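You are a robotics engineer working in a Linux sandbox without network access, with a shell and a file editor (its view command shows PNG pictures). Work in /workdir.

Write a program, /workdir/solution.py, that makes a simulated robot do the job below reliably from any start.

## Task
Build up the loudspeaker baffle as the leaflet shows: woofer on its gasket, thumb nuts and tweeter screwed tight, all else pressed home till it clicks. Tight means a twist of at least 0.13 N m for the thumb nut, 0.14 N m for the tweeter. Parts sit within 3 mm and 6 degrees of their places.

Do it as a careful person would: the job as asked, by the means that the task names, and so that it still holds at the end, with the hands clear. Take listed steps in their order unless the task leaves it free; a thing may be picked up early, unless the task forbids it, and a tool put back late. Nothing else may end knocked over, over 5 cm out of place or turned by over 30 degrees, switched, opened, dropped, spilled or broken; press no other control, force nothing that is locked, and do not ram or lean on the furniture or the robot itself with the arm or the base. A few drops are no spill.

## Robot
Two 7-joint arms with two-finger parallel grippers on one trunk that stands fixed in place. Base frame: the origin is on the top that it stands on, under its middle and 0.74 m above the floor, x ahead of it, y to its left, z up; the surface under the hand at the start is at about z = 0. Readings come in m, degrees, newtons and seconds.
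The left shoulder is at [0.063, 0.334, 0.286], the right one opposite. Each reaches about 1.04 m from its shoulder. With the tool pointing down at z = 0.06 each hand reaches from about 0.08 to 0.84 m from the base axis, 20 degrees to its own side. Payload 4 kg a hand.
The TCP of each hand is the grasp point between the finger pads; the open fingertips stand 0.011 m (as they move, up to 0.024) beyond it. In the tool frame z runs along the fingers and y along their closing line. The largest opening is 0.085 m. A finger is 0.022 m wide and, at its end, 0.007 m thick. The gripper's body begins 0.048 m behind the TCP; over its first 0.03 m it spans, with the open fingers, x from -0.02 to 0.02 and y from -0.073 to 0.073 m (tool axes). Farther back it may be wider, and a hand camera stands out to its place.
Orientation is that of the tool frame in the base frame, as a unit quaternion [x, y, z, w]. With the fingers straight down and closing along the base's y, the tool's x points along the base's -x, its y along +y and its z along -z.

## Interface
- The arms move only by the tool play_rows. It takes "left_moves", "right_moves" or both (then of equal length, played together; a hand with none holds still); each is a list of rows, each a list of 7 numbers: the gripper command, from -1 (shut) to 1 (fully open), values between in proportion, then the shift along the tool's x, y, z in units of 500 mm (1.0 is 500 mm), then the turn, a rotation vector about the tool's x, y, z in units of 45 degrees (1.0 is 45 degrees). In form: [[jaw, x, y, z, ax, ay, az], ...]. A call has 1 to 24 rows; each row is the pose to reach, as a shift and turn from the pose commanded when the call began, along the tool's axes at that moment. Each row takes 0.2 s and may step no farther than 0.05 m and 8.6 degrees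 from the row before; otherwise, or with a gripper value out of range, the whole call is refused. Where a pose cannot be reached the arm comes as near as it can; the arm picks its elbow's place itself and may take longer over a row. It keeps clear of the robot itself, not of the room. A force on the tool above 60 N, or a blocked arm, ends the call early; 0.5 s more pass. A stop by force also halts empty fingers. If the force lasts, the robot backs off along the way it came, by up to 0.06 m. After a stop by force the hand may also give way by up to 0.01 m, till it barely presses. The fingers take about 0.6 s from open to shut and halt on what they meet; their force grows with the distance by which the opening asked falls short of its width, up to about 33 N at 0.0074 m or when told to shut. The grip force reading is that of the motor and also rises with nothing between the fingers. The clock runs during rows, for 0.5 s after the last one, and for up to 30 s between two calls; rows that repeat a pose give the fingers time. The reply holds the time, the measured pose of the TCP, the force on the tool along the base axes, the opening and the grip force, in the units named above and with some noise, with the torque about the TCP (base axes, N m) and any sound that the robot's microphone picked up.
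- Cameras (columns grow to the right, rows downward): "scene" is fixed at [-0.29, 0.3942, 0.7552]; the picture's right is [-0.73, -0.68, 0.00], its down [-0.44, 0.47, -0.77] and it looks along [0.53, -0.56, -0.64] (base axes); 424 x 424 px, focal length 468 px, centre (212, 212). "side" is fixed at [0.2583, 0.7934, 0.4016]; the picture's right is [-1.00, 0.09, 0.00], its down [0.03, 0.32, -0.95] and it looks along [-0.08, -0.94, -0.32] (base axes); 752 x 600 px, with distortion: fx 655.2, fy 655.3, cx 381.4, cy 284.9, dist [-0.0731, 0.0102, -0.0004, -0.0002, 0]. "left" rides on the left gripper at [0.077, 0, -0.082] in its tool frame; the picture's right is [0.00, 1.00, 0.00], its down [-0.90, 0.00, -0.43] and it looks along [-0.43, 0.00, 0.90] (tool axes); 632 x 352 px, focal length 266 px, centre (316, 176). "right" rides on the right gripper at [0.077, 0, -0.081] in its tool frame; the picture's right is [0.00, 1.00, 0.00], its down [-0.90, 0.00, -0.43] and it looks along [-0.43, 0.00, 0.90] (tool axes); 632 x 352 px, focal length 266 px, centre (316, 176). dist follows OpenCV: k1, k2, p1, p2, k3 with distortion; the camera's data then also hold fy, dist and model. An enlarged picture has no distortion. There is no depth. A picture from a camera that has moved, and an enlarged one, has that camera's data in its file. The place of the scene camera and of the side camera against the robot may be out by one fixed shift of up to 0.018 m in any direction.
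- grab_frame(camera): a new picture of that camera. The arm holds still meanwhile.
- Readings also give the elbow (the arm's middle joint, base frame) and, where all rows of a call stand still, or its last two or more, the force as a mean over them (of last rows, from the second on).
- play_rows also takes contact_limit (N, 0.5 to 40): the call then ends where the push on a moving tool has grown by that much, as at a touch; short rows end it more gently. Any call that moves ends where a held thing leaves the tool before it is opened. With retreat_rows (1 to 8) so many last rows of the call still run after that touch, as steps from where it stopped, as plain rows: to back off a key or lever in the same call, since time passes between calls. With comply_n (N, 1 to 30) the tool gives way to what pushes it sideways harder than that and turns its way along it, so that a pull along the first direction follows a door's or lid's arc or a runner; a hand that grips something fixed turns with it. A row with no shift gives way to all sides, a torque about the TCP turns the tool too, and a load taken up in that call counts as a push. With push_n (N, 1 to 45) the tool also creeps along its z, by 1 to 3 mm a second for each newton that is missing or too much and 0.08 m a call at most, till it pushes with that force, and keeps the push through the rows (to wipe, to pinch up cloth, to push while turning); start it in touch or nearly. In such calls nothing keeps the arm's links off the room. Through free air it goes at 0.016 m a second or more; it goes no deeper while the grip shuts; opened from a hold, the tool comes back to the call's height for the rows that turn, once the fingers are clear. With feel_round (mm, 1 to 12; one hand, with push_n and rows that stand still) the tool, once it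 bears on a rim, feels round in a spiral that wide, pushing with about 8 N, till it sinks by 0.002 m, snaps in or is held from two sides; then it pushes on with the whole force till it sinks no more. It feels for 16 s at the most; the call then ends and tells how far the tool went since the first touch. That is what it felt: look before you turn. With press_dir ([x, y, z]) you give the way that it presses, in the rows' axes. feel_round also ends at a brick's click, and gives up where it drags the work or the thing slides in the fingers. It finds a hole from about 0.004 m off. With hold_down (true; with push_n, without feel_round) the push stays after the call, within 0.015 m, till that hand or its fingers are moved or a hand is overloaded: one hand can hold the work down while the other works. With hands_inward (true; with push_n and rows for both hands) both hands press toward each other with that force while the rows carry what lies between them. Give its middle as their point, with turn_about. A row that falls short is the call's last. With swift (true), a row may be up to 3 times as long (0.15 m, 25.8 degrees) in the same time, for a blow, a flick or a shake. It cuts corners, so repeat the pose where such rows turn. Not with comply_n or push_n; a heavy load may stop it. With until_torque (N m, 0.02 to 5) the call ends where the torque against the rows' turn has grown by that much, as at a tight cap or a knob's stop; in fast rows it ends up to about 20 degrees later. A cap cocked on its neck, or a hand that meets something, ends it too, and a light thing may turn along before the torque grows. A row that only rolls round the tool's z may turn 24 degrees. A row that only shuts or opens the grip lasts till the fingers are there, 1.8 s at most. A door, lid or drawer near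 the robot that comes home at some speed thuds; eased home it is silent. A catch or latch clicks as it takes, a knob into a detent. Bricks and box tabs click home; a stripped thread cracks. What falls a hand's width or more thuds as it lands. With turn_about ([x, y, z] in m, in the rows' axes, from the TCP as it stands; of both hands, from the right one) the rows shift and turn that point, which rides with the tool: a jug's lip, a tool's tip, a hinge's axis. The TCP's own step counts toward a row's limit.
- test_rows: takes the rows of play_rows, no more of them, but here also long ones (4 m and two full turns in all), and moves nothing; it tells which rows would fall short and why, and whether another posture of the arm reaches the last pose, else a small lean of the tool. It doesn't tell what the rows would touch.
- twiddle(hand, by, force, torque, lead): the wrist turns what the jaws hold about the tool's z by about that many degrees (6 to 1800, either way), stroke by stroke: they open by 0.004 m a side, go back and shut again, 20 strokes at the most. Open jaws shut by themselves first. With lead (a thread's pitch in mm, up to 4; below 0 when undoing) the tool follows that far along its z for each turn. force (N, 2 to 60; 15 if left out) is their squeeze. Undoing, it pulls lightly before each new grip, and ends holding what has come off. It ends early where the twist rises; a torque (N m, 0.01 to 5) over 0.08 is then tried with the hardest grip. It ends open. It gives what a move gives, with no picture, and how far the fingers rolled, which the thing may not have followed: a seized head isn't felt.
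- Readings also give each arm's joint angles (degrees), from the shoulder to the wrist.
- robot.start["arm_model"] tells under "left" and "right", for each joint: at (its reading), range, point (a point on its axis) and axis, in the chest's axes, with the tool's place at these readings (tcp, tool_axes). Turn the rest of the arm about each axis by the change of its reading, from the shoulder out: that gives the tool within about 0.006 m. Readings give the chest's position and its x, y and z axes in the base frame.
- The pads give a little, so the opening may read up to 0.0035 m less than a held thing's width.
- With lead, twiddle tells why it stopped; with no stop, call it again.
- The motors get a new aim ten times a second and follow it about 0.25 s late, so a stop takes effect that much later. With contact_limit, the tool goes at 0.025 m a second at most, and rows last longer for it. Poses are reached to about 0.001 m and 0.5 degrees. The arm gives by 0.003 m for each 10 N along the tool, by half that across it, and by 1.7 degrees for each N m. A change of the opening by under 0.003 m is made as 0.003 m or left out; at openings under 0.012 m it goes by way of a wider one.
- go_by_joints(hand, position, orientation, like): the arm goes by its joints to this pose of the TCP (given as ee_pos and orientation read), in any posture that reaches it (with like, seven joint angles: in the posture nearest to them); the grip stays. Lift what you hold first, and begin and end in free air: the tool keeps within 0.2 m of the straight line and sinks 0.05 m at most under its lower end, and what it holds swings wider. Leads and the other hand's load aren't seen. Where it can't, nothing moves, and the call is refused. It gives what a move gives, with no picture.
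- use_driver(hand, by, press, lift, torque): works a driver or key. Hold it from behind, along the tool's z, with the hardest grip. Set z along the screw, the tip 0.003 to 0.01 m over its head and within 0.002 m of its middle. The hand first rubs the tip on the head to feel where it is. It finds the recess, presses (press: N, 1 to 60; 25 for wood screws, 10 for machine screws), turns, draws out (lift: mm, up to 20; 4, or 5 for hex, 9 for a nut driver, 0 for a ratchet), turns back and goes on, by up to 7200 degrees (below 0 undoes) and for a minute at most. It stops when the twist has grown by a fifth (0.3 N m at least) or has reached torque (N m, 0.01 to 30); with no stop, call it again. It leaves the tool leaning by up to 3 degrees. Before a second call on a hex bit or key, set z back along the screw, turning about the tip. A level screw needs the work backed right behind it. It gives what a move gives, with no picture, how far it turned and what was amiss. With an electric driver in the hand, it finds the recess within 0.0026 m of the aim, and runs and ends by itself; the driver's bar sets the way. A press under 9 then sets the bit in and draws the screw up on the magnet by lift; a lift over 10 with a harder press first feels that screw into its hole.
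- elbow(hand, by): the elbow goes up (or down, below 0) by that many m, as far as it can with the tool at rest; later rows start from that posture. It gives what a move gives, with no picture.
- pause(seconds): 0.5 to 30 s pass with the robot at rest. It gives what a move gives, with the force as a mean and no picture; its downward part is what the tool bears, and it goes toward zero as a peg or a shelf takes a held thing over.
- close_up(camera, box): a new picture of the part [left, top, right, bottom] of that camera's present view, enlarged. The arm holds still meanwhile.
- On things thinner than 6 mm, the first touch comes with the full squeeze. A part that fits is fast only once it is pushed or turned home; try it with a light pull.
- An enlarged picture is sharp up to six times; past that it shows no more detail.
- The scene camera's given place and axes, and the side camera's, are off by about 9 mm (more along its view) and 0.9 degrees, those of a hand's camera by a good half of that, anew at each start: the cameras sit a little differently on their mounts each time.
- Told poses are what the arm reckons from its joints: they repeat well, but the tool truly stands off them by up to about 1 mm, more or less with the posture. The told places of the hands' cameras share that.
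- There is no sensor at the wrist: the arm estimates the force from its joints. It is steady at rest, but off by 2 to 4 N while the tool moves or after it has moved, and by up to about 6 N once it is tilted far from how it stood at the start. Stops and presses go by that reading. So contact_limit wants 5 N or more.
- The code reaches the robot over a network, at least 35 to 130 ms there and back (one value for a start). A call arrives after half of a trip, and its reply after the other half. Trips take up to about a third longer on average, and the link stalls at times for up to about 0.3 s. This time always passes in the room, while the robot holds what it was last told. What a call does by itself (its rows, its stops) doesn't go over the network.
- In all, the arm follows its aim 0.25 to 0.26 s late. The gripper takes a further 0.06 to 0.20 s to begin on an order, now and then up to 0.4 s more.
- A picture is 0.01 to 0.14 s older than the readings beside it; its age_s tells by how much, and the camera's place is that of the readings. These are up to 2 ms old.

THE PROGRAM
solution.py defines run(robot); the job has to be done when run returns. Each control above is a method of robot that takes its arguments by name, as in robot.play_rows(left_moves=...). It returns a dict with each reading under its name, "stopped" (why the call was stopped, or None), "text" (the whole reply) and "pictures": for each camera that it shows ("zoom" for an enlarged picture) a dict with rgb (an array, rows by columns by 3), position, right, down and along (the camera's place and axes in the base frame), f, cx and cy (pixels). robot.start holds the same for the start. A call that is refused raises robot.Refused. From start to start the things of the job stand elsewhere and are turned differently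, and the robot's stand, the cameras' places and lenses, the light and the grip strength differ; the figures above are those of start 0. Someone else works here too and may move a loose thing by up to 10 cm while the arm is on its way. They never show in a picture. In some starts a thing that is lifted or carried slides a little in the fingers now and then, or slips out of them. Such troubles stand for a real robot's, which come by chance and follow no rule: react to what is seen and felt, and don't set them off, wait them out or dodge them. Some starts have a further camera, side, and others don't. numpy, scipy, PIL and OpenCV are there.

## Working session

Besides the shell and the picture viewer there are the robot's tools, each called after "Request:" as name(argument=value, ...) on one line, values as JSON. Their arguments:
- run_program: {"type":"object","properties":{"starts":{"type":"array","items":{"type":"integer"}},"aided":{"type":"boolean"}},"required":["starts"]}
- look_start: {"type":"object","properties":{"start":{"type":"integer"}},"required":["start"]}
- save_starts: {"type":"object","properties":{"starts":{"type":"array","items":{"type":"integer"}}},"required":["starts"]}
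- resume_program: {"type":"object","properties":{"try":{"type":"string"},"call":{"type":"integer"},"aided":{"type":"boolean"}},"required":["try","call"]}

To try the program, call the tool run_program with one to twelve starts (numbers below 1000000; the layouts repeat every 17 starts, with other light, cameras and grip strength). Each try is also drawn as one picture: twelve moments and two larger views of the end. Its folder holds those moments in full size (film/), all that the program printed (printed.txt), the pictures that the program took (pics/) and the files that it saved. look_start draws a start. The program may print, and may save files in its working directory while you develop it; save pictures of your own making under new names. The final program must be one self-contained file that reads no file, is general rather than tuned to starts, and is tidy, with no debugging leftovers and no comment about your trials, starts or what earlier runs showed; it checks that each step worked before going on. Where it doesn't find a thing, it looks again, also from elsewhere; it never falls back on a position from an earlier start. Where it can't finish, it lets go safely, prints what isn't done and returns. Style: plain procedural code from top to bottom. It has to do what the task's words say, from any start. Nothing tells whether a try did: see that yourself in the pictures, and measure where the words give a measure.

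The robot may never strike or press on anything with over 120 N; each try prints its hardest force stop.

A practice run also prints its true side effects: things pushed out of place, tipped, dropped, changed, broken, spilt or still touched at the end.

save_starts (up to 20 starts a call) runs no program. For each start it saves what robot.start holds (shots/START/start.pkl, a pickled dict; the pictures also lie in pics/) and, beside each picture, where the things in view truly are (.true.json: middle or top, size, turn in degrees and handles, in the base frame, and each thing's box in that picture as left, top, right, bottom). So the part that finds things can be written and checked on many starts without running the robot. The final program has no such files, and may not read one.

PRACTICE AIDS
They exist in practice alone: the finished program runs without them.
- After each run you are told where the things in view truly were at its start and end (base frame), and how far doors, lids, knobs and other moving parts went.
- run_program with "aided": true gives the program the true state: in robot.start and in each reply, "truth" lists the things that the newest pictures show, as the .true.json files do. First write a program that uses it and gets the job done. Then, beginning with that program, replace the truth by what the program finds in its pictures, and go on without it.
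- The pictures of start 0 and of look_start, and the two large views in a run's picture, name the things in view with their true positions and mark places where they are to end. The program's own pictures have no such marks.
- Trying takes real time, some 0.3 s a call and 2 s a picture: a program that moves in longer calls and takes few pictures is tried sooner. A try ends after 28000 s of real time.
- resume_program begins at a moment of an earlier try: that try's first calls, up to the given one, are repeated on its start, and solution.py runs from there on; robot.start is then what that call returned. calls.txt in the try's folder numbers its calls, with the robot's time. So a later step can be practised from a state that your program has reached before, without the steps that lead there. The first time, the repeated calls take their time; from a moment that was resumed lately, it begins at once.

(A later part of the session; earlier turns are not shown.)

```bash
cd /workdir && cat src/70_look.py src/75_find.py
```

```text
# ---------------------------------------------------------------- looking with the hands' cameras

MOUNT = pose((0.077, 0, -0.0817), axes((-0.4308, 0, 0.9025), Y))
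OPEN_FINGERS = dict(solids=[], lines=[line((a[0], s * a[1], a[2]), (b[0], s * b[1], b[2])) for s in (-1, 1) for a, b in (
    ((-11, 42.9, -24), (-11, 42.9, 5)), ((-5, 42.9, 11), (6, 42.9, 11)), ((11, 49.6, -12), (11, 49.6, 5)),
    ((11, 44.5, -24), (11, 44.5, 3)), ((9.5, 44, 9.1), (9.5, 49.5, 9.1)), ((11, 44.5, -26.6), (11, 49.5, -26.6)))])


def picture(job, hand, frame=None):
    """A picture of the hand's camera, or of a part [left, top, right, bottom] of it."""
    if frame is None:
        shot = command(job, "grab_frame", camera=hand)["pictures"][hand]
    else:
        shot = command(job, "close_up", camera=hand, box=[int(v) for v in frame])["pictures"]["zoom"]
    tool = tool_pose(job, hand)
    return dict(pose=tool @ job["mount"][hand], f=shot["f"], centre=np.array([shot["cx"], shot["cy"]]) - 0.5,
                rgb=np.asarray(shot["rgb"], np.float32), fields={}, screens=[(pads(opening(job, hand)), tool)])


def close_up(job, hand, points, margin):
    """A picture of the points and of a margin (m) round them."""
    shot = job["robot"].start["pictures"][hand]
    size = np.array(np.shape(shot["rgb"])[1::-1])
    camera = dict(pose=tool_pose(job, hand) @ job["mount"][hand], f=shot["f"], centre=np.array([shot["cx"], shot["cy"]]))
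    pixels = project(camera, points)
    border = margin * shot["f"] / np.linalg.norm(points.mean(0) - camera["pose"][:3, 3])
    low, high = np.clip(pixels.min(0) - border, 0, size), np.clip(pixels.max(0) + border, 0, size)
    extent = size * max(((high - low) / size).max(), 0.2)
    corner = np.clip((low + high - extent) / 2, 0, size - extent)
    return picture(job, hand, [*corner, *(corner + extent)])


def grid(*spans):
    """All combinations of values from -reach to reach, for spans given as (reach, step)."""
    values = [np.arange(-round(reach / step), round(reach / step) + 1) * step for reach, step in spans]
    return np.stack(np.meshgrid(*values, indexing="ij"), -1).reshape(-1, len(spans))


def calibrate(job, hand):
    """Find how the camera truly sits on the hand, from where it sees the open fingers."""
    job["mount"][hand] = MOUNT
    view = dict(picture(job, hand, (130, 190, 502, 352)), pose=MOUNT, screens=[])
    shifts = np.tile(np.eye(4), (21 * 21 * 31, 1, 1))
    shifts[:, :3, 3] = grid((12, 1.2), (12, 1.2), (18, 1.2)) * MM @ MOUNT[:3, :3].T
    scores = edge_scores(view, shifts, *visible_edges(view, OPEN_FINGERS, np.eye(4)), 1.6)
    fits = [refine(view, OPEN_FINGERS, shifts[k], MOUNT, [4 * MM] * 3 + [0.01] * 3) for k in np.argsort(-scores)[:12]]
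    seen, share = max(fits, key=lambda fit: fit[1])
    job["mount"][hand] = inverse(seen) @ MOUNT
    return share > 0.7


def spins_freely(kind, T):
    """Whether the part looks the same however it is turned about the vertical."""
    return kind["turn"] < 90 and abs(T[2, 2]) > 0.99


def middle_of(kind, T):
    points = apply(T, skin(body(kind)))
    return (points.min(0) + points.max(0)) / 2


def in_front(job, thing):
    """What may hide the thing, as (solids, pose)."""
    return [(masses(KINDS[t["name"]]), t["pose"]) for t in job["things"] if t is not thing]


def search(view, kind, T, frame, reach, screens):
    """The pose at which the outline best follows the picture's edges, within reach along and about the frame's axes."""
    points, directions = visible_edges(view, kind, T, screens, 8)
    if len(points) < 12:
        return T
    world = apply(T, points)
    pixel = np.median(np.linalg.norm(world - view["pose"][:3, 3], axis=1)) / view["f"]
    levers = np.array([1, 1, 1] + [np.percentile(np.linalg.norm(world - frame[:3, 3], axis=1), 80)] * 3)
    blur = np.clip((reach * levers).max() / pixel / 14, 1.0, 4.0)
    moves = grid(*zip(reach, np.maximum(1.5 * blur * pixel / levers, np.divide(reach, 12))))
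    poses = np.tile(np.eye(4), (len(moves), 1, 1))
    poses[:, :3, :3], poses[:, :3, 3] = Rotation.from_rotvec(moves[:, 3:]).as_matrix(), moves[:, :3]
    poses = frame @ poses @ inverse(frame) @ T
    every = len(points) // 150 + 1
    return poses[edge_scores(view, poses, points[::every], directions[::every], blur).argmax()]


def match(view, kind, T, frame, likely, possible, screens=()):
    """Fit a part that is likely to be near T but may be farther off; its pose and the share of its edges seen."""
    close = refine(view, kind, T, frame, likely, screens)
    if close[1] > 0.8:
        return close
    found = search(view, kind, T, frame, np.array(possible), screens)
    far = refine(view, kind, found, found @ inverse(T) @ frame, np.maximum(likely, 0.3 * np.array(possible)), screens)
    return far if far[1] > close[1] + 0.06 else close


def match_lying(view, kind, T, middle, reach, twist, screens):
    """Fit a part that rests within reach (m) and twist (degrees, about the middle) of T."""
    twist = 0 if spins_freely(kind, T) else np.radians(twist)
    return match(view, kind, T, pose(middle), [2 * MM, 2 * MM, 0.3 * MM, 0, 0, min(twist, 0.02)],
                 [reach, reach, 0, 0, 0, twist], screens)


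def put(job, thing, T):
    """Note where a thing is; all that is fitted to it goes along."""
    for t in job["things"]:
        if t["host"] is thing:
            put(job, t, T @ inverse(thing["pose"]) @ t["pose"])
    thing["pose"] = T


def locate(job, hand, thing):
    """Measure where a loose thing lies, from close by; False if it is not where it was."""
    kind = KINDS[thing["name"]]
    view = close_up(job, hand, apply(thing["pose"], skin(body(kind))), 15 * MM)
    T, share = match_lying(view, kind, thing["pose"], middle_of(kind, thing["pose"]), 9 * MM, 15, in_front(job, thing))
    if share > 0.4:
        thing["pose"] = raised(T, thing["pose"][2, 3] - T[2, 3])
    return share > 0.4


def follow_baffle(job, hand):
    """The baffle is loose on the bench: see where it is now."""
    baffle = named(job, "baffle")[0]
    T, share = match_lying(picture(job, hand), KINDS["baffle"], baffle["pose"], tool_pose(job, hand)[:3, 3],
                           8 * MM, 10, in_front(job, baffle))
    if share > 0.4:
        put(job, baffle, raised(T, -T[2, 3]))
    return share > 0.4


def see_load(job, view, load):
    """Measure how the part sits in the fingers."""
    tool = tool_pose(job, load["hand"])
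    pinch = tool @ shift(0, 0, fingertip(opening(job, load["hand"])) - 8 * MM)
    T, share = match(view, KINDS[load["thing"]["name"]], tool @ load["held"], pinch,
                     [1 * MM, 0.5 * MM, 1 * MM, 0.005, 0.03, 0.005], [9 * MM, 0, 9 * MM, 0, 0.3, 0])
    require(share > 0.35, "the part is not seen in the fingers")
    load["thing"]["pose"], load["held"] = T, inverse(tool) @ T


def see_host(job, view, host, place):
    """Measure where the thing is that takes a part; False if it is not where it was."""
    T, share = match(view, KINDS[host["name"]], host["pose"], pose((host["pose"] @ place)[:3, 3]),
                     [1.5 * MM, 1.5 * MM, 0.7 * MM, 0, 0, 0.005], [7 * MM, 7 * MM, 0, 0, 0, 0.08], in_front(job, host))
    if share > 0.35:
        root = host["host"] or host
        put(job, root, T @ inverse(host["pose"]) @ root["pose"])
    return share > 0.35


def see_in_place(job, hand, thing, host, place):
    """Measure a part that has been set on its place: its offset from there, or None if it is not seen there."""
    kind = KINDS[thing["name"]]
    follow_baffle(job, hand)
    view = close_up(job, hand, apply(thing["pose"], skin(body(kind))), 30 * MM)
    see_host(job, view, host, place)
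    T, share = match(view, kind, thing["pose"], pose(thing["pose"][:3, 3]), [0.4 * MM, 0.4 * MM, 3 * MM, 0.01, 0.01, 0],
                     [0, 0, 6 * MM, 0, 0, 0], in_front(job, thing))
    return apply(inverse(host["pose"] @ place), T[:3, 3]) if share > 0.35 else None

# ---------------------------------------------------------------- finding things

TILE = (105, 0, 527, 235)
BY_SIZE = ["woofer", "gasket", "board", "tweeter", "tube", "large coil", "small coil", "bass capacitor",
           "treble capacitor", "resistor", "nut"]


def uncovered(view, bodies):
    """Which pixels show none of these bodies."""
    mask = np.ones(view["rgb"].shape[:2], np.uint8)
    for solids, T in [*bodies, *view["screens"]]:
        for solid in solids:
            points = np.maximum(apply(T, skin([solid], max(solid[2].max() / 5, 2 * MM))), (-9, -9, 0))
            points = points[(points - view["pose"][:3, 3]) @ view["pose"][:3, 2] > 0.02]
            if len(points):
                cv2.fillConvexPoly(mask, cv2.convexHull(np.rint(project(view, points)).astype(np.int32)), 0)
    return cv2.erode(mask, np.ones((5, 5)))


def mat_colour(view, mat, mask):
    """The mat's colour in this picture."""
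    pixels = project(view, apply(mat, grid((0.15, 0.01), (0.34, 0.01), (0, 1))))
    columns, rows = np.rint(pixels[in_picture(view, pixels)]).astype(int).T
    colours = view["rgb"][rows, columns][mask[rows, columns] > 0]
    return np.median(colours, axis=0) if len(colours) > 20 else np.median(view["rgb"], axis=(0, 1))


def tinted(view, reference, tint):
    """Which pixels have a part's colour, given as ranges of brightness, redness and blueness against the mat's."""
    red, green, blue = np.log((cv2.GaussianBlur(view["rgb"], (0, 0), 1) + 1) / (reference + 1)).transpose(2, 0, 1)
    shades = np.dstack([green, red - green, blue - green])
    return ((shades > np.array(tint)[:, 0]) & (shades < np.array(tint)[:, 1])).all(2).astype(np.float32)


def level_map(view, mask, colour, z, pixel):
    """A picture's edges and colour marks within the mask, redrawn as a map of the level z, and each cell's place."""
    rows, columns = view["rgb"].shape[:2]
    eye = view["pose"][:3, 3]
    corners = np.clip(on_level(view, [(0, 0), (columns, 0), (0, rows), (columns, rows)], z), eye - 0.55, eye + 0.55)
    x, y = np.meshgrid(*(np.arange(corners[:, k].min(), corners[:, k].max(), pixel) for k in (0, 1)))
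    places = np.dstack([x, y, np.full(x.shape, z)])
    pixels = project(view, places).astype(np.float32)
    soft = cv2.GaussianBlur(np.dstack([view["rgb"], colour]), (0, 0), 0.4 * pixel * view["f"] / (eye[2] - z))
    chart = cv2.remap(soft, pixels, None, cv2.INTER_LINEAR, borderMode=cv2.BORDER_REPLICATE)
    layers = np.dstack([edge_field(dict(rgb=chart[..., :3], fields={}), 1.2), chart[..., 3]])
    return (layers * cv2.remap(mask, pixels, None, cv2.INTER_NEAREST)[..., None]).astype(np.float32), places


def pattern(kind, T, points, directions, pixel, half):
    """What a level map shows of a part at T: its edges, and its colour inside the rim but not outside."""
    out = np.zeros((2 * half + 1, 2 * half + 1, 3), np.float32)
    cells = np.rint(apply(T, points) / pixel).astype(int) + half
    dx, dy, _ = (directions @ T[:3, :3].T).T
    np.add.at(out, (cells[:, 1], cells[:, 0]), np.column_stack([dy * dy - dx * dx, -2 * dx * dy, 0 * dx]) / len(cells))
    foot = np.zeros(out.shape[:2], np.uint8)
    for solid in body(kind):
        corners = np.rint(apply(T, skin([solid], solid[2].max() / 2))[:, :2] / pixel).astype(np.int32) + half
        cv2.fillConvexPoly(foot, cv2.convexHull(corners), 1)
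    inside, outside = foot - cv2.erode(foot, np.ones((11, 11))), cv2.dilate(foot, np.ones((9, 9))) - foot
    out[..., 2] = 2 * inside / inside.sum() - outside / outside.sum()
    return out


def likely_poses(view, mask, colour, kind, T):
    """The poses, lying as at T, that best suit the picture's edges and colours, each with its score; the best first."""
    spread = apply(T, skin(body(kind)))[:, :2]
    radius = np.linalg.norm(spread, axis=1).max()
    pixel = max(radius / 30, 1 * MM)
    points, directions = outline(kind, apply(inverse(T), 2 * Z), 1.5 * pixel)
    heights = apply(T, points)[:, 2]
    level = np.percentile(heights, 65)
    keep = (np.abs(heights - level) < 3 * pixel + 2 * MM) & (np.abs(directions @ T[2, :3]) < 0.5)
    layers, places = level_map(view, mask, colour, level, pixel)
    half = int(radius / pixel) + 6
    padded = np.pad(layers, ((half, half), (half, half), (0, 0)))
    best, best_yaw = np.full(layers.shape[:2], -1.0), np.zeros(layers.shape[:2])
    for yaw in [0] if spins_freely(kind, T) else np.arange(0, kind["turn"] if T[2, 2] > 0.99 else 360, 180 / half):
        shape = pattern(kind, spin(Z, yaw) @ T, points[keep], directions[keep], pixel, half)
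        score = cv2.matchTemplate(padded, shape, cv2.TM_CCORR)
        best_yaw[score > best], best = yaw, np.maximum(score, best)
    peaks = np.argwhere((best >= cv2.dilate(best, np.ones((half, half)))) & (best > 1))
    found = [(best[r, c], pose(places[r, c] * (1, 1, 0)) @ spin(Z, best_yaw[r, c]) @ T) for r, c in peaks]
    return sorted(found, key=lambda f: -f[0])


def look_alikes(kind, T):
    """The poses that a part at T is easily mistaken for, T among them."""
    middle = apply(T, body(kind)[0][1])
    reverse = pose(middle) @ spin(Z, 180) @ pose(-middle) @ T
    return [T] if spins_freely(kind, T) or (kind["turn"] <= 180 and T[2, 2] > 0.99) else [T, reverse]


def best_match(view, kind, T, reach, twist, screens):
    fits = [match_lying(view, kind, S, middle_of(kind, S), reach, twist, screens) for S in look_alikes(kind, T)]
    return max(fits, key=lambda fit: fit[1])


def is_over(solid, T, point):
    """Whether the point lies over or under a box."""
    return (np.abs(apply(inverse(T), point) - solid[1])[:2] < solid[2][:2]).all()


def on_bench(job, point):
    x, y, _ = apply(inverse(named(job, "mat")[0]["pose"]), point)
    return x < 0.34 and -0.47 < y < 0.46 and point[0] > -0.05


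def guesses(job, view, name, fallen):
    """Where a loose part may lie in this picture, as (score, pose, the level it lies on); the best first."""
    kind, mat = KINDS[name], named(job, "mat")[0]
    supports = [t for t in job["things"] if t["name"] in ("mat", "baffle", "board")] if fallen else []
    found = []
    for support in [None] + supports:
        beneath = [support, support["host"]] if support else []
        bodies = [(body(KINDS[t["name"]]), t["pose"]) for t in job["things"]
                  if not any(t is s for s in beneath) and not (name == "gasket" and t["name"] == "stand")]
        mask = uncovered(view, bodies + [(FURNITURE, mat["pose"])])
        colour = tinted(view, view["mat"], kind["tint"])
        top = support and KINDS[support["name"]]["solids"][0]
        ground = apply(support["pose"], top[1] + top[2])[2] if support else 0
        lifts = [8 * MM, 0] if name == "gasket" and not support else [0]
        for T in (raised(resting(kind, rest), ground + lift) for lift in lifts
                  for rest in kind["rests"] + (kind.get("falls", []) if fallen else [])):
            found += [(score, S, ground) for score, S in likely_poses(view, mask, colour, kind, T)
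                      if on_bench(job, S[:3, 3]) and (not support or is_over(top, support["pose"], middle_of(kind, S)))]
    return sorted(found, key=lambda f: -f[0])


def missing(job):
    """The names of the parts that are not all known, the large ones first."""
    return [name for name in BY_SIZE if len(named(job, name)) < sum(step[0] == name for step in STEPS)]


def look_for(job, hand, name, view, fallen):
    """Note a part that the picture shows and that an enlarged picture confirms; False if there is none."""
    kind, screens = KINDS[name], in_front(job, None)
    reach = 0.2 * np.ptp(skin(body(kind)), axis=0).max()
    rough = [(*best_match(view, kind, T, min(reach, 16 * MM), 8, screens), score, ground)
             for score, T, ground in guesses(job, view, name, fallen)[:6]]
    for T, share, score, ground in sorted(rough, key=lambda r: -r[1] - 0.3 * r[2])[:3]:
        if share < 0.45:
            continue
        zoom = close_up(job, hand, apply(T, skin(body(kind))), 15 * MM)
        S, share = best_match(zoom, kind, T, 6 * MM, 8, screens)
        if share > 0.55:
            job["things"].append(dict(name=name, pose=raised(S, T[2, 3] - S[2, 3]), ground=ground, host=None))
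            if name == "gasket" and not named(job, "stand"):
                S, _ = best_match(zoom, KINDS["stand"], pose(S[:3, 3] * (1, 1, 0)), 5 * MM, 45, screens)
                job["things"].append(dict(name="stand", pose=S, host=None))
            return True
    return False


def go_over(job, point, height, turn):
    """Bring a camera over a point of the bench; the hand that carries it."""
    tools = [shift(point[0], point[1], height) @ spin(Z, turn + extra) @ shift(0.02, 0, 0) @ DOWN for extra in (0, 60, -60)]
    options = [(3 * k + strain(hand, tool[None])[0] + np.linalg.norm(point - SHOULDERS[hand]), hand, k)
               for k, tool in enumerate(tools) for hand in SHOULDERS]
    for cost, hand, k in sorted(options):
        if np.isfinite(cost) and way_to(job, hand, job["aim"][hand], tools[k]):
            park(job, other(hand))
            if reachable(job, hand, way_to(job, hand, job["aim"][hand], tools[k])):
                job["jaw"][hand] = 1.0
                travel(job, hand, tools[k])
                return hand
    return None


def find_baffle(job):
    """Find the baffle, wherever it lies, and the mat under it."""
    kind = KINDS["baffle"]
    for point in ((0.44, -0.16, 0), (0.44, 0.1, 0), (0.4, -0.4, 0), (0.3, -0.16, 0)):
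        hand = go_over(job, np.array(point), 0.33, 0)
        if not hand:
            continue
        view = picture(job, hand)
        screens = [(masses(KINDS[t["name"]]), t["pose"]) for t in job["things"] if t["name"] == "leaflet"]
        rough = likely_poses(view, uncovered(view, []), tinted(view, np.median(view["rgb"], axis=(0, 1)), kind["tint"]), kind, np.eye(4))
        T, share = max([best_match(view, kind, T, 10 * MM, 5, screens) for _, T in rough[:4]] + [(None, 0)], key=lambda f: f[1])
        if share < 0.6:
            continue
        if named(job, "baffle"):
            return put(job, named(job, "baffle")[0], raised(T, -T[2, 3]))
        mat, share = match_lying(view, KINDS["mat"], pose(T[:3, 3] * (1, 1, 0)), T[:3, 3], 0.11, 6, [(masses(kind), T)])
        if share > 0.55:
            job["things"] += [dict(name=name, pose=raised(S, -S[2, 3]), host=None) for name, S in (("baffle", T), ("mat", mat))]
            return
    require(False, "the baffle and its mat are not to be seen")


def find_leaflet(job):
    """The leaflet stands behind the mat, in the way of the hands."""
    mat = named(job, "mat")[0]["pose"]
    likely = mat @ at(174, 4, 0) @ KINDS["leaflet"]["rests"][0]
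    for point in ((0.17, -0.2, 0), (0.17, -0.05, 0), (0.12, 0.1, 0)):
        hand = go_over(job, apply(mat, point), 0.33, 0)
        if hand:
            T, share = match_lying(picture(job, hand, TILE), KINDS["leaflet"], likely, likely[:3, 3], 0.05, 5, [])
            if share > 0.55:
                return job["things"].append(dict(name="leaflet", pose=T, host=None))
    require(False, "the leaflet is not to be seen")


def find_parts(job, hint=None):
    """Look for all parts that are not known: round the hint first, then all over the bench, from several sides."""
    mat = named(job, "mat")[0]["pose"]
    lookouts = [] if hint is None else [(hint, 0.33, 0), (hint, 0.22, 90), (hint, 0.22, -90)]
    lookouts += [(apply(mat, (x, y, 0)), 0.33, 0) for x, y in ((0.17, -0.2), (-0.12, -0.2), (-0.12, 0.18), (0.17, 0.18))]
    lookouts += [(apply(mat, (x, y, 0)), 0.26, turn) for y, turn in ((-0.3, -90), (0, 0), (0.25, 90)) for x in (0.1, -0.16)]
    for number, (point, height, turn) in enumerate(lookouts):
        hand = missing(job) and go_over(job, point, height, turn)
        if hand:
            view = picture(job, hand, TILE)
            view["mat"] = mat_colour(view, mat, uncovered(view, obstacles(job)))
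            for fallen in (False, True) if hint is not None or number > 3 else (False,):
                for name in missing(job):
                    while name in missing(job) and look_for(job, hand, name, view, fallen):
                        pass
```

```bash
cd /workdir && cat src/80_work.py src/90_run.py src/95_debug.py src/96_map.py src/99_test.py
```

```text
# ---------------------------------------------------------------- taking a part and setting it down

def note_exit(job, hand, gap, away):
    """Before the hand goes into a tight place, note how it gets out: the opening, the direction and the height."""
    job["exit"][hand] = gap, away, job["aim"][hand][2, 3]


def back_out(job, hand):
    _, away, height = job["exit"].pop(hand)
    goal = pose(away * max(height - job["aim"][hand][2, 3], 0) / away[2]) @ job["aim"][hand]
    require(not straight(job, hand, goal, 0.02)["stopped"], "the hand was stopped as it drew back")
    if not near(tool_pose(job, hand), goal, 3 * MM, 2):
        settle(job, hand, goal)


def let_go(job, hand):
    set_jaws(job, hand, job["exit"][hand][0])
    job["load"] = None
    back_out(job, hand)


def holds(job, load):
    return -4.5 * MM < opening(job, load["hand"]) - load["width"] < 2 * MM


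def forget(job, thing, place):
    """The thing is not where it was thought to be; it has to be looked for round that place."""
    job["things"] = [t for t in job["things"] if t is not thing]
    job["hint"] = np.array([place[0], place[1], 0])


def workable(job, thing, plan):
    """Whether there are clear ways for a plan, and the arm says that it can go them."""
    hand, grip, kind = plan["hand"], plan["grip"], KINDS[thing["name"]]
    grasp, end = plan["start"] @ grip, plan["end"] @ grip
    above, over = pose(plan["taking"][1]) @ grasp, raised(end, kind["entry"] + 10 * MM)
    there = way_to(job, hand, job["aim"][hand], above)
    onward = there and way_to(job, hand, above, over, dict(thing=thing, held=inverse(grip)), plan["width"])
    if not onward:
        return False
    park(job, other(hand))
    return reachable(job, hand, sample(there, 10) + [grasp, above] + sample(onward, 10) + [end, pose(plan["leaving"][1]) @ end])


def choose(job, name, goal, failed):
    """The loose part of that name that is easiest to bring to the goal, and the plan for it."""
    loose = [t for t in named(job, name) if not t["host"]]
    require(loose, "no %s is to be seen" % name)
    options = [(plan["cost"] + 4 * sum(near(plan["start"] @ plan["grip"], T, 0.03, 20) for T in failed), t, plan)
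               for t in loose for plan in plans_for(job, t, goal)]
    options.sort(key=lambda option: option[0])
    for again in (False, True):
        for _, thing, plan in options[:25]:
            if workable(job, thing, plan):
                return thing, plan
        for hand in SHOULDERS:
            park(job, hand)
    require(False, "no way to take the " + name)


def take(job, thing, plan):
    """Pick the thing up; it is the job's load from then on."""
    hand, (gap, away) = plan["hand"], plan["taking"]
    thing["pose"] = plan["start"]
    job["jaw"][hand] = 1.0
    travel(job, hand, pose(away) @ thing["pose"] @ plan["grip"])
    if not locate(job, hand, thing):
        forget(job, thing, thing["pose"][:3, 3])
        require(False, "the part is not where it was")
    goal = thing["pose"] @ plan["grip"]
    note_exit(job, hand, gap, away)
    set_jaws(job, hand, gap)
    settle(job, hand, pose(0.8 * away) @ goal)
    require(not straight(job, hand, goal, contact_limit=7)["stopped"], "the fingers met something")
    set_jaws(job, hand, 0)
    held = inverse(tool_pose(job, hand)) @ thing["pose"]
    held[1, 3] = inverse(plan["grip"])[1, 3]
    job["load"] = dict(plan, thing=thing, held=held, start=thing["pose"])
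    require(holds(job, job["load"]), "the fingers did not get the part")
    back_out(job, hand)


def set_down(job, end, ground, leaving):
    """Lay the load on the bench, in the given pose."""
    load = job["load"]
    hand, thing, (gap, away) = load["hand"], load["thing"], leaving
    travel(job, hand, pose(away) @ end @ inverse(load["held"]), load)
    note_exit(job, hand, gap, away)
    try:
        see_load(job, close_up(job, hand, apply(pose(away) @ end, skin(body(KINDS[thing["name"]]))), 20 * MM), load)
    except RuntimeError:
        require(holds(job, load), "the part has left the fingers")
    goal = end @ inverse(load["held"])
    if not straight(job, hand, raised(goal, 6 * MM), contact_limit=6)["stopped"]:
        straight(job, hand, raised(goal, -2 * MM), 1 * MM, contact_limit=5)
    thing.update(pose=end, ground=ground)
    let_go(job, hand)


def recover(job):
    """After a broken-off attempt, get back to empty hands in free air."""
    load = job["load"]
    if load and holds(job, load):
        if load["hand"] in job["exit"]:
            back_out(job, load["hand"])
        set_down(job, load["start"], load["thing"]["ground"], load["taking"])
    elif load:
        forget(job, load["thing"], tool_pose(job, load["hand"])[:3, 3])
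        job["load"] = None
    for hand in list(job["exit"]):
        let_go(job, hand)


# ---------------------------------------------------------------- fitting a part

def line_up(job, host, place):
    """Hold the load just over its place, by sight; the tool's pose with the part right home."""
    load = job["load"]
    hand, kind = load["hand"], KINDS[load["thing"]["name"]]
    points = skin(body(kind))
    goal = host["pose"] @ place @ inverse(load["held"])
    for _ in range(3):
        settle(job, hand, raised(goal, kind["entry"] + 6 * MM))
        view = close_up(job, hand, np.concatenate([apply(T, points) for T in (
            tool_pose(job, hand) @ load["held"], host["pose"] @ place)]), 25 * MM)
        see_load(job, view, load)
        job["baffle_lost"] = not see_host(job, view, host, place)
        require(not job["baffle_lost"], "its place is not seen")
        before, goal = goal, host["pose"] @ place @ inverse(load["held"])
        if near(before, goal, 1.5 * MM, 1.5):
            break
    return goal


def lower(job, hand, goal, kind):
    """Lower the load gently; how far over the goal it comes to bear."""
    settle(job, hand, raised(goal, kind["entry"] + 2 * MM))
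    straight(job, hand, raised(goal, -1 * MM), (kind["entry"] + 3 * MM) / 18, contact_limit=5)
    return tool_pose(job, hand)[2, 3] - goal[2, 3]


def feel_in(job, hand, goal, kind):
    """Lower the load till it sits in its place, feeling round for the way in; False if it does not."""
    if lower(job, hand, goal, kind) > kind["seat"] + 2.5 * MM:
        tool = job["aim"][hand]
        play(job, hand, [tool] * 4, push_n=10, press_dir=(-tool[2, :3]).tolist(), feel_round=3)
    return tool_pose(job, hand)[2, 3] - goal[2, 3] < kind["seat"] + 2.5 * MM


def set_in(job, host, place):
    """Bring the load to its place and let go of it there."""
    load = job["load"]
    hand, thing = load["hand"], load["thing"]
    kind = KINDS[thing["name"]]
    place = place @ spin(Z, heading((inverse(host["pose"] @ place) @ load["end"])[:2, 0]))
    travel(job, hand, raised(load["end"], kind["entry"] + 10 * MM) @ inverse(load["held"]), load)
    note_exit(job, hand, load["leaving"][0], Z)
    for _ in range(3):
        if feel_in(job, hand, line_up(job, host, place), kind):
            job["exit"][hand] = *load["leaving"], job["aim"][hand][2, 3] + load["leaving"][1][2]
            thing.update(pose=raised(host["pose"] @ place, kind["seat"]), host=host)
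            return let_go(job, hand)
    require(False, "the part does not go in")


def stand_over(job, thing, tool, width):
    """Bring a hand upright over the thing, in any turn of the given tool pose; the hand."""
    tools = np.array([tool @ spin(Z, angle) for angle in range(0, 360, 15)])
    options = []
    for hand in SHOULDERS:
        costs, gaps, _ = ease(hand, tools, width, obstacles(job, thing))
        options += [(cost + np.dot(apart(job["aim"][hand], T), (3, 0.003)), hand, gap, raised(T, BACK))
                    for cost, gap, T in zip(costs, gaps, tools) if np.isfinite(cost)]
    for _, hand, gap, above in sorted(options, key=lambda option: option[0])[:30]:
        way = way_to(job, hand, job["aim"][hand], above)
        if way:
            park(job, other(hand))
            if reachable(job, hand, sample(way, 20) + [raised(above, -BACK)]):
                job["jaw"][hand] = 1.0
                travel(job, hand, above)
                note_exit(job, hand, gap, Z)
                return hand
    require(False, "no way to get over the " + thing["name"])


def check_in_place(job, hand, thing, host, place):
    """How high the thing stands over its place; one that is not there counts as loose again."""
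    offset = see_in_place(job, hand, thing, host, place)
    if offset is None or np.linalg.norm(offset[:2]) > 2.5 * MM:
        forget(job, thing, thing["pose"][:3, 3])
        require(False, "the part is not on its place")
    return offset[2]


def over_middle(job, hand, thing, height):
    """The tool's pose, turned as it is now, upright and at a height over the thing's origin."""
    return pose(apply(thing["pose"], height * Z), axes(-Z, job["aim"][hand][:3, 0]))


def press_home(job, thing, host, place):
    """Press on the part's top with the fingertips till it clicks."""
    kind = KINDS[thing["name"]]
    span = kind.get("span", 0)
    height = kind["top"] + fingertip(span)
    hand = stand_over(job, thing, thing["pose"] @ shift(0, 0, height) @ DOWN, span)
    check_in_place(job, hand, thing, host, place)
    touch = over_middle(job, hand, thing, height)
    set_jaws(job, hand, span)
    straight(job, hand, raised(touch, 0.8 * BACK))
    straight(job, hand, raised(touch, -3 * MM), 2 * MM, contact_limit=5)
    require(tool_pose(job, hand)[2, 3] < touch[2, 3] + 3 * MM, "the part stands too high to be pressed")
    for force in (20, 30, 40):
        if job["clicks"]:
            break
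        straight(job, hand, raised(job["aim"][hand], -(force / 3 + 3) * MM), 1 * MM, contact_limit=force)
    back_out(job, hand)
    require(job["clicks"], "the part does not click home")
    thing["pose"] = raised(thing["pose"], (host["pose"] @ place)[2, 3] - thing["pose"][2, 3])


def twiddle(job, hand, **arguments):
    reply = command(job, "twiddle", hand=hand, force=15, **arguments)
    job["aim"][hand] = tool_pose(job, hand)
    return reply


def screw_tight(job, thing, host, place):
    """Turn the part down its thread till it is tight."""
    kind = KINDS[thing["name"]]
    grip = kind["holds"][0]
    height = kind["floor"] + 2 * MM + fingertip(grip["width"])
    hand = stand_over(job, thing, thing["pose"] @ shift(0, 0, height) @ DOWN, grip["width"])
    check_in_place(job, hand, thing, host, place)
    goal = over_middle(job, hand, thing, height)
    set_jaws(job, hand, job["exit"][hand][0])
    settle(job, hand, raised(goal, 0.8 * BACK))
    require(not straight(job, hand, goal, contact_limit=7)["stopped"], "the fingers met something")
    tight = False
    for _ in range(5):
        tight = tight or "twist" in twiddle(job, hand, by=1800, torque=0.2, lead=kind["pitch"])["text"]
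    let_go(job, hand)
    set_jaws(job, hand, WIDEST)
    left = check_in_place(job, hand, thing, host, place)
    thing["pose"] = raised(thing["pose"], (host["pose"] @ place)[2, 3] + left - thing["pose"][2, 3])
    require(tight and left < 2 * MM, "the part is not down on its seat")


def attempt_step(job, name, host, place, how, failed):
    """Do what is still to be done of a step."""
    if job["baffle_lost"]:
        find_baffle(job)
        job["baffle_lost"] = False
    if missing(job) and job["hint"] is not None:
        hint, job["hint"] = job["hint"], None
        find_parts(job, hint)
    there = [t for t in named(job, name) if t["host"] and apart(t["pose"], host["pose"] @ place)[0] < 0.015]
    for _ in range(0 if there else 4):
        thing, plan = choose(job, name, host["pose"] @ place, failed)
        failed.append(plan["start"] @ plan["grip"])
        take(job, thing, plan)
        if plan["final"]:
            job["clicks"] = 0
            set_in(job, host, place)
            there = [thing]
            break
        set_down(job, plan["end"], 0, plan["leaving"])
    require(there, "the part cannot be taken the right way")
    if how == "screw":
        screw_tight(job, there[0], host, place)
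    elif how == "press":
        press_home(job, there[0], host, place)
    else:
        hand = min(SHOULDERS, key=lambda h: apart(job["aim"][h], there[0]["pose"])[0])
        set_jaws(job, hand, WIDEST)
        require(check_in_place(job, hand, there[0], host, place) < 2.5 * MM, "the part is not down on its seat")


def do_step(job, name, host, place, how):
    """Try a step till it is done; None then, else what stood in the way."""
    failed, trouble = [], None
    for _ in range(8):
        try:
            recover(job)
            return attempt_step(job, name, named(job, host)[0], place, how, failed)
        except (RuntimeError, job["robot"].Refused) as error:
            trouble = str(error)
    return trouble


# ---------------------------------------------------------------- the job

def get_ready(job):
    for hand in ("right", "left"):
        straighten(job, hand, parking(hand))
        calibrate(job, hand)
    find_baffle(job)
    find_leaflet(job)
    find_parts(job)


def new_job(robot):
    job = dict(robot=robot, reading=robot.start, jaw=dict(left=1.0, right=1.0), mount={}, things=[], exit={},
               load=None, hint=None, baffle_lost=False, clicks=0)
    job["aim"] = {hand: tool_pose(job, hand) for hand in SHOULDERS}
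    return job

# ================= development only
import pickle, time, base64, zlib, traceback
DBG = dict(calls=0, n=0, log=None, views=[])
def note(*a):
    if DBG["log"] is None: DBG["log"] = open("log.txt", "w")
    print(*a, file=DBG["log"], flush=True)
_command = command
def command(job, control, **k):
    DBG["calls"] += 1
    try: r = _command(job, control, **k)
    except job["robot"].Refused as e:
        note(DBG["calls"], control, "REFUSED", str(e)[:300]); raise
    if "truth" in r: DBG["truth"] = r["truth"]
    hand = k.get("hand") or k.get("camera") or ("left" if "left_moves" in k else "right")
    opts = {a: (np.round(b, 2).tolist() if a == "press_dir" else b) for a, b in k.items() if not a.endswith("_moves") and a not in ("hand", "camera", "position", "orientation", "like")}
    extra = [l for l in r["text"].split("\n") if not l.startswith(("left_", "right_", "time_s", "chest", "left joints", "right joints", "truth"))]
    s = ""
    if "time_s" in r and hand + "_ee_pos" in r:
        s = "t=%.1f p=%s F=%s w=%.1f" % (r["time_s"], (np.array(r[hand + "_ee_pos"]) * 1000).round(1).tolist(), r[hand + "_force"], r[hand + "_gripper_width"] * 1000)
        if len(k.get(hand + "_moves", [])) > 8 or control != "play_rows": s += " j=%s" % np.round(r[hand + "_joint angles"]).astype(int).tolist()
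    note(DBG["calls"], control.replace("play_rows", "rows"), hand[0], len(k.get(hand + "_moves", [])) or "", opts or "", s, " | ".join(extra)[:600] if control not in ("close_up", "grab_frame") else "")
    return r
_picture = picture
def picture(job, hand, frame=None):
    v = _picture(job, hand, frame); v["call"] = DBG["calls"]; v["drawn"] = v["rgb"].astype(np.uint8)[..., ::-1].copy()
    DBG["views"].append(dict({k: x for k, x in v.items() if k not in ("rgb", "fields", "drawn")}, hand=hand, tool=tool_pose(job, hand), things=[dict(t, host=t["host"] and t["host"]["name"]) for t in job["things"]], truth=DBG.get("truth")))
    return v
_refine = refine
def refine(view, shape, T, frame, freedom, screens=(), *a):
    out, share = _refine(view, shape, T, frame, freedom, screens, *a)
    name = next((n for n, k in KINDS.items() if k is shape), None)
    if name and "drawn" in view and not DBG.get("quiet"):
        d = difference(frame, out @ inverse(T) @ frame)
        note("   fit", name, "%.2f" % share, "moved", (d[:3] * 1000).round(1).tolist(), np.degrees(d[3:]).round(1).tolist(), "at", (out[:3, 3] * 1000).round(1).tolist())
        p, _ = visible_edges(view, shape, out, screens)
        for u in project(view, apply(out, p)): cv2.circle(view["drawn"], tuple(np.rint(u * 8).astype(int).tolist()), 6, (0, 255, 0) if share > 0.4 else (0, 0, 255), -1, cv2.LINE_AA, 3)
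        cv2.imwrite("v%04d.jpg" % view["call"], view["drawn"])
    return out, share
def checkpoint(job, k):
    state = {a: b for a, b in job.items() if a not in ("robot", "reading")}
    DBG.setdefault("states", {})[k] = (DBG["calls"], pickle.dumps(state))
    pickle.dump((DBG["states"], DBG["views"]), open("state.pkl", "wb"))

_require = require
def require(condition, what):
    if not condition: note("TROUBLE", what)
    _require(condition, what)
_take = take
def take(job, thing, plan):
    tl = lambda T: round(np.degrees(np.arccos(np.clip(-T[2, 2], -1, 1)))) * (1 if T[2, 0] > 0 else -1)
    note("PLAN", thing["name"], plan["hand"][0], "final" if plan["final"] else "detour", round(plan["cost"], 1), tl(plan["start"] @ plan["grip"]), tl(plan["end"] @ plan["grip"]), (plan["start"][:3, 3] * 1000).round().tolist())
    return _take(job, thing, plan)
_lower = lower
def lower(job, hand, goal, kind):
    r = _lower(job, hand, goal, kind); note("LOWER %.1f" % (r * 1000)); return r
_see = see_in_place
def see_in_place(*a):
    r = _see(*a); note("SEAT", None if r is None else (r * 1000).round(1).tolist()); return r
_look_for = look_for
def look_for(job, hand, name, view, fallen):
    r = _look_for(job, hand, name, view, fallen)
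    if r:
        t = named(job, name)[-1]; note("FOUND", name, (middle_of(KINDS[name], t["pose"]) * 1000).round().tolist(), t["pose"][2, :3].round(1).tolist())
    return r
_feel_in = feel_in
def feel_in(job, hand, goal, kind):
    if "rounding" not in kind: return _feel_in(job, hand, goal, kind)
    load = job["load"]; P = goal @ load["held"]; ux, uy = P[:3, 0], P[:3, 1]
    if uy @ (job["mount"][hand][:3, 3] @ goal[:3, :3].T + goal[:3, 3] - P[:3, 3]) > 0: uy = -uy
    def probe(dx, dy):
        g = pose((dx * ux + dy * uy) * MM) @ goal
        settle(job, hand, raised(g, kind["entry"] + 2 * MM))
        r = straight(job, hand, raised(g, kind["entry"] - 3.5 * MM), 0.5 * MM, contact_limit=4)
        d = (tool_pose(job, hand)[:3, 3] - goal[:3, 3]) / MM
        note("PROBE", (dx, dy), "at %.1f %.1f z %.1f" % (d @ ux, d @ uy, d[2]), "stop" if r["stopped"] else "IN")
        straight(job, hand, raised(job["aim"][hand], kind["entry"] + 2 * MM - d[2] * MM))
        return not r["stopped"]
    hits = [dy for dy in (0, .6, -.6, 1.2, -1.2, 1.8, -1.8, 2.4, -2.4, 3, -3) if probe(0, dy)]
    dy = float(np.mean(hits)) if hits else 0
    hx = [dx for dx in (.5, -.5, 1, -1, 1.5, -1.5) if probe(dx, dy)] + ([0] if hits else [])
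    note("MAP", load["thing"]["name"], sorted(hits), sorted(hx))
    if not hx: return False
    g = pose((np.mean(hx) * ux + dy * uy) * MM) @ goal
    held = load["held"]; host = named(job, "board")[0]
    see_load(job, close_up(job, hand, apply(tool_pose(job, hand) @ held, skin(body(kind))), 25 * MM), load); load["held"] = held
    return lower(job, hand, g, kind) < kind["seat"] + 2.5 * MM
def run(robot):
    job = new_job(robot)
    first = 0
    if RESUME:
        first, DBG["calls"], state = pickle.loads(base64.b64decode(RESUME)); job.update(pickle.loads(state))
    else:
        get_ready(job)
        if missing(job): print("missing", missing(job))
    for k, step in enumerate(STEPS):
        if k < first or (ONLY and k not in ONLY): continue
        checkpoint(job, k); note("=== STEP", k, step[0])
        try: trouble = do_step(job, *step)
        except Exception: note(traceback.format_exc()); print("crash", k); break
        if trouble:
            note("FAILED", trouble); print("failed", k, trouble)
            if STOP: break
            try: recover(job)
            except RuntimeError: break
    checkpoint(job, 99)
def run(robot):
    job = new_job(robot)
    first = 0
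    if RESUME:
        first, DBG["calls"], state = pickle.loads(base64.b64decode(RESUME)); job.update(pickle.loads(state))
    else:
        get_ready(job)
        if missing(job): print("missing", missing(job))
    for k, step in enumerate(STEPS):
        if k < first or (ONLY and k not in ONLY): continue
        checkpoint(job, k); note("=== STEP", k, step[0])
        try: trouble = do_step(job, *step)
        except Exception: note(traceback.format_exc()); print("crash", k); break
        if trouble:
            note("FAILED", trouble); print("failed", k, trouble)
            if STOP: break
            try: recover(job)
            except RuntimeError: break
    checkpoint(job, 99)
```

```bash
cd /workdir && cat tools/build.py tools/lg.py tools/plantest.py tools/truthjob2.py tools/sv.py tools/sheet.py; ls runs shots pics | head -150; nproc
```

```text
import sys,base64,pickle,glob,argparse
ap=argparse.ArgumentParser();ap.add_argument('--layout',type=int);ap.add_argument('--resume',nargs=2);ap.add_argument('--only',default='');ap.add_argument('--stop',action='store_true');ap.add_argument('--final',action='store_true');ap.add_argument('--test',default='99_test')
a=ap.parse_args()
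core=''.join(open(f).read() for f in sorted(glob.glob('/workdir/src/*.py')) if f.split('/')[-1]<'95')
if a.final: out=core.rstrip()+'\n'
else:
    lay='None';res='None'
    if a.layout is not None:
        exec(core);exec(open('/workdir/tools/truthjob.py').read());lay=repr(base64.b64encode(pickle.dumps(layout(a.layout))))
    if a.resume:
        st=pickle.load(open(f'/workdir/runs/{a.resume[0]}/state.pkl','rb'))[0][int(a.resume[1])]
        res=repr(base64.b64encode(pickle.dumps((int(a.resume[1]),*st))));print('resume at call',st[0])
    out=core+open('/workdir/src/95_debug.py').read()+f'\nLAYOUT={lay}\nRESUME={res}\nONLY=[{a.only}]\nSTOP={a.stop}\n'+open(f'/workdir/src/{a.test}.py').read()
open('/workdir/solution.py','w').write(out);compile(out,'s','exec')
import sys,re,glob
run=sys.argv[1];steps=[int(x) for x in sys.argv[2].split(',')] if len(sys.argv)>2 and sys.argv[2]!='all' else None;thr=float(sys.argv[3]) if len(sys.argv)>3 else 0.55
cur=-1;out=[]
for l in open(glob.glob(f'/workdir/runs/{run}*/log.txt')[0]):
    l=l.rstrip()
    if l.startswith('=== STEP'): cur=int(l.split()[2]);out.append('\n'+l[4:]+':') if steps is None or cur in steps else 0;continue
    if steps is not None and cur not in steps: continue
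    m=re.match(r'\s+fit (.*?) (\d\.\d\d) moved',l)
    if m:
        if float(m[2])<thr: out.append('fit %s %s;'%(m[1][:6],m[2]))
        continue
    if l.startswith('LEFT'): out.append('→'+re.sub(r'\s+',' ',l[l.index('['):]).replace('[ ','[')+';');continue
    if re.match(r'\d+ (close_up|grab_frame)',l) or 'every row is in reach' in l: continue
    m=re.match(r"(\d+) (\w+) (\w) (\d*) (\{.*\})? ?t=[\d.]+ p=(\[.*?\]) F=(\[.*?\]) w=([\d.]+)( j=\[.*?\])? ?(.*)",l)
    if m:
        tail=m[10];o=m[5] or ''
        if not tail and (not o or o=="{'contact_limit': 7}") and m[2]=='rows': continue
        tail=re.sub(r'stopped in row .* hand\): the force on the tool changed by as much as was asked.*got','CONTACT',tail)
        tail=tail.replace('the left tool ','').replace('the right tool ','').replace('went since the first touch','went').replace('; the commanded pose is now the measured','').replace('the twist at the wrist rose to the torque asked for','TIGHT')
        tail=re.sub(r'stopped in row \d+ \(\w+ hand\): ','',tail)
        o=re.sub(r"'press_dir': \[.*?\]|[{}']|by.*lead",'',o).replace('contact_limit: ','cl').replace('push_n: ','P').replace('feel_round: ','feel').replace(', ','')
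        out.append('%s%s %s%s %s;'%(m[1],m[3],'' if m[2]=='rows' else m[2],o,tail[:200]))
    else: out.append(l[:260]+';')
print(' '.join(out))
exec(open('/workdir/tools/truthjob2.py').read())
def tilt(T): return int(round(np.degrees(np.arccos(np.clip(-T[2,2],-1,1)))))*(1 if T[2,0]>0 else -1)
for s in map(int,sys.argv[1:]):
    job=layout(s);out=[];t0=time.time()
    for name,host,place,how in STEPS:
        c=[t for t in job['things'] if t['name']==name and not t['host']]
        if not c: out.append(name+':-');continue
        th=c[0];goal=[t for t in job['things'] if t['name']==host][0]['pose']@place;d=name[:4]+':';show=False
        for k in range(3):
            P=plans_for(job,th,goal);p=None
            for n,q in enumerate(P[:25]):
                a=pose(q['taking'][1])@q['start']@q['grip'];b=raised(q['end'],KINDS[name]['entry']+.01)@q['grip']
                if way_to(job,q['hand'],parking(q['hand']),a) and way_to(job,q['hand'],a,b,dict(thing=th,held=inverse(q['grip'])),q['width']): p=q;break
            if not p: d+='NONE%d(%.2f,%.2f)'%(len(P),*th['pose'][:2,3]);show=True;break
            d+='%s%d/%d(%.0f)%s'%(p['hand'][0].upper(),tilt(p['start']@p['grip']),tilt(p['end']@p['grip']),p['cost'],'#%d'%n if n else '')
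            show|=bool(n) or p['cost']>8 or not p['final'] or name[-2:]=='or'
            th['pose']=p['end'];th['ground']=0
            if p['final']: break
            d+='>'
        th['pose']=goal;th['host']=1
        if show: out.append(d)
    print(s,'%.0fs'%(time.time()-t0),' '.join(out),flush=True)
exec(open('/workdir/tools/sv.py').read())
def layout(s):
    th={}
    for f in glob.glob(f'/workdir/shots/{s}/pics/*.true.json'):
        for t in json.load(open(f))['things']: th[(t['name'],tuple(t['centre']))]=t
    things=[x for x in map(from_truth,th.values()) if x]
    if s==15: things.append(dict(name='nut',pose=shift(.076,.011,0),ground=0,host=None))
    g=[t for t in things if t['name']=='gasket'][0]
    things.append(dict(name='stand',pose=shift(0,0,-g['pose'][2,3])@g['pose']@spin(Z,45),ground=0,host=None))
    M=shift(*{2:(.372,-.294),3:(.322,-.044),4:(.372,-.294),5:(.372,-.294),8:(.372,-.194),16:(.372,-.044)}.get(s,(.372,-.094)),0)
    x,y,a={0:(167,-25,-.5),2:(177,4,1.8),7:(179,13,0),11:(187,-28,-2.4),14:(182,27,-1.5)}.get(s,(174,4,0))
    things+=[dict(name='mat',pose=M,host=None),dict(name='leaflet',pose=M@at(x,y,0)@spin(Z,a)@spin(Y,33),host=None)]
    return dict(things=things)
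import pickle,glob,json,sys,time
for f in sorted(glob.glob('/workdir/src/*.py')):
    if f.split('/')[-1]<'90': exec(open(f).read())
exec(open('/workdir/tools/truthjob.py').read())
np.set_printoptions(precision=3,suppress=True,linewidth=200)
SS=[0,1,2,3,4,6,7,9,11,13,14,15]
def load(s):
    mat,out=pickle.load(open(f'/workdir/runs/010_start{s}/survey.pkl','rb'))
    for v in out: v['rgb']=v['rgb'].astype(np.float32);v['fields']={}
    return mat,out
def save(name,ims,cols=1):
    ims=[np.clip(i,0,255).astype(np.uint8) for i in ims]
    h=max(i.shape[0] for i in ims);w=max(i.shape[1] for i in ims)
    W=np.zeros((h*((len(ims)+cols-1)//cols),w*cols,3),np.uint8)
    for k,i in enumerate(ims): W[(k//cols)*h:(k//cols)*h+i.shape[0],(k%cols)*w:(k%cols)*w+i.shape[1]]=i
    cv2.imwrite('/workdir/pics/'+name,W[...,::-1])
import sys,glob
from PIL import Image,ImageDraw
out=sys.argv[1];cols=int(sys.argv[2]);rot=int(sys.argv[3]);fs=sys.argv[4:]
ims=[Image.open(f).convert('RGB').rotate(rot) for f in fs]
w=max(i.width for i in ims);h=max(i.height for i in ims)
W=Image.new('RGB',(w*cols,h*((len(ims)+cols-1)//cols)))
for k,(i,f) in enumerate(zip(ims,fs)):
    ImageDraw.Draw(i).text((3,3),f.split('/')[-1],fill=(255,255,0))
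    W.paste(i,((k%cols)*w,(k//cols)*h))
W.save(out)
pics:
a.png
b.png
leaf.png
maps.png
scenes.png
side3.png
t.png

runs:
002_start0
003_start0
004_start0
004_start2
004_start3
004_start4
005_start0
006_start0
007_start0
008_start1
009_start0
009_start3
010_start0
010_start1
010_start11
010_start13
010_start14
010_start15
010_start2
010_start3
010_start4
010_start6
010_start7
010_start9

shots:
0
1
10
11
12
13
14
15
16
2
3
4
5
6
7
8
9
2
```

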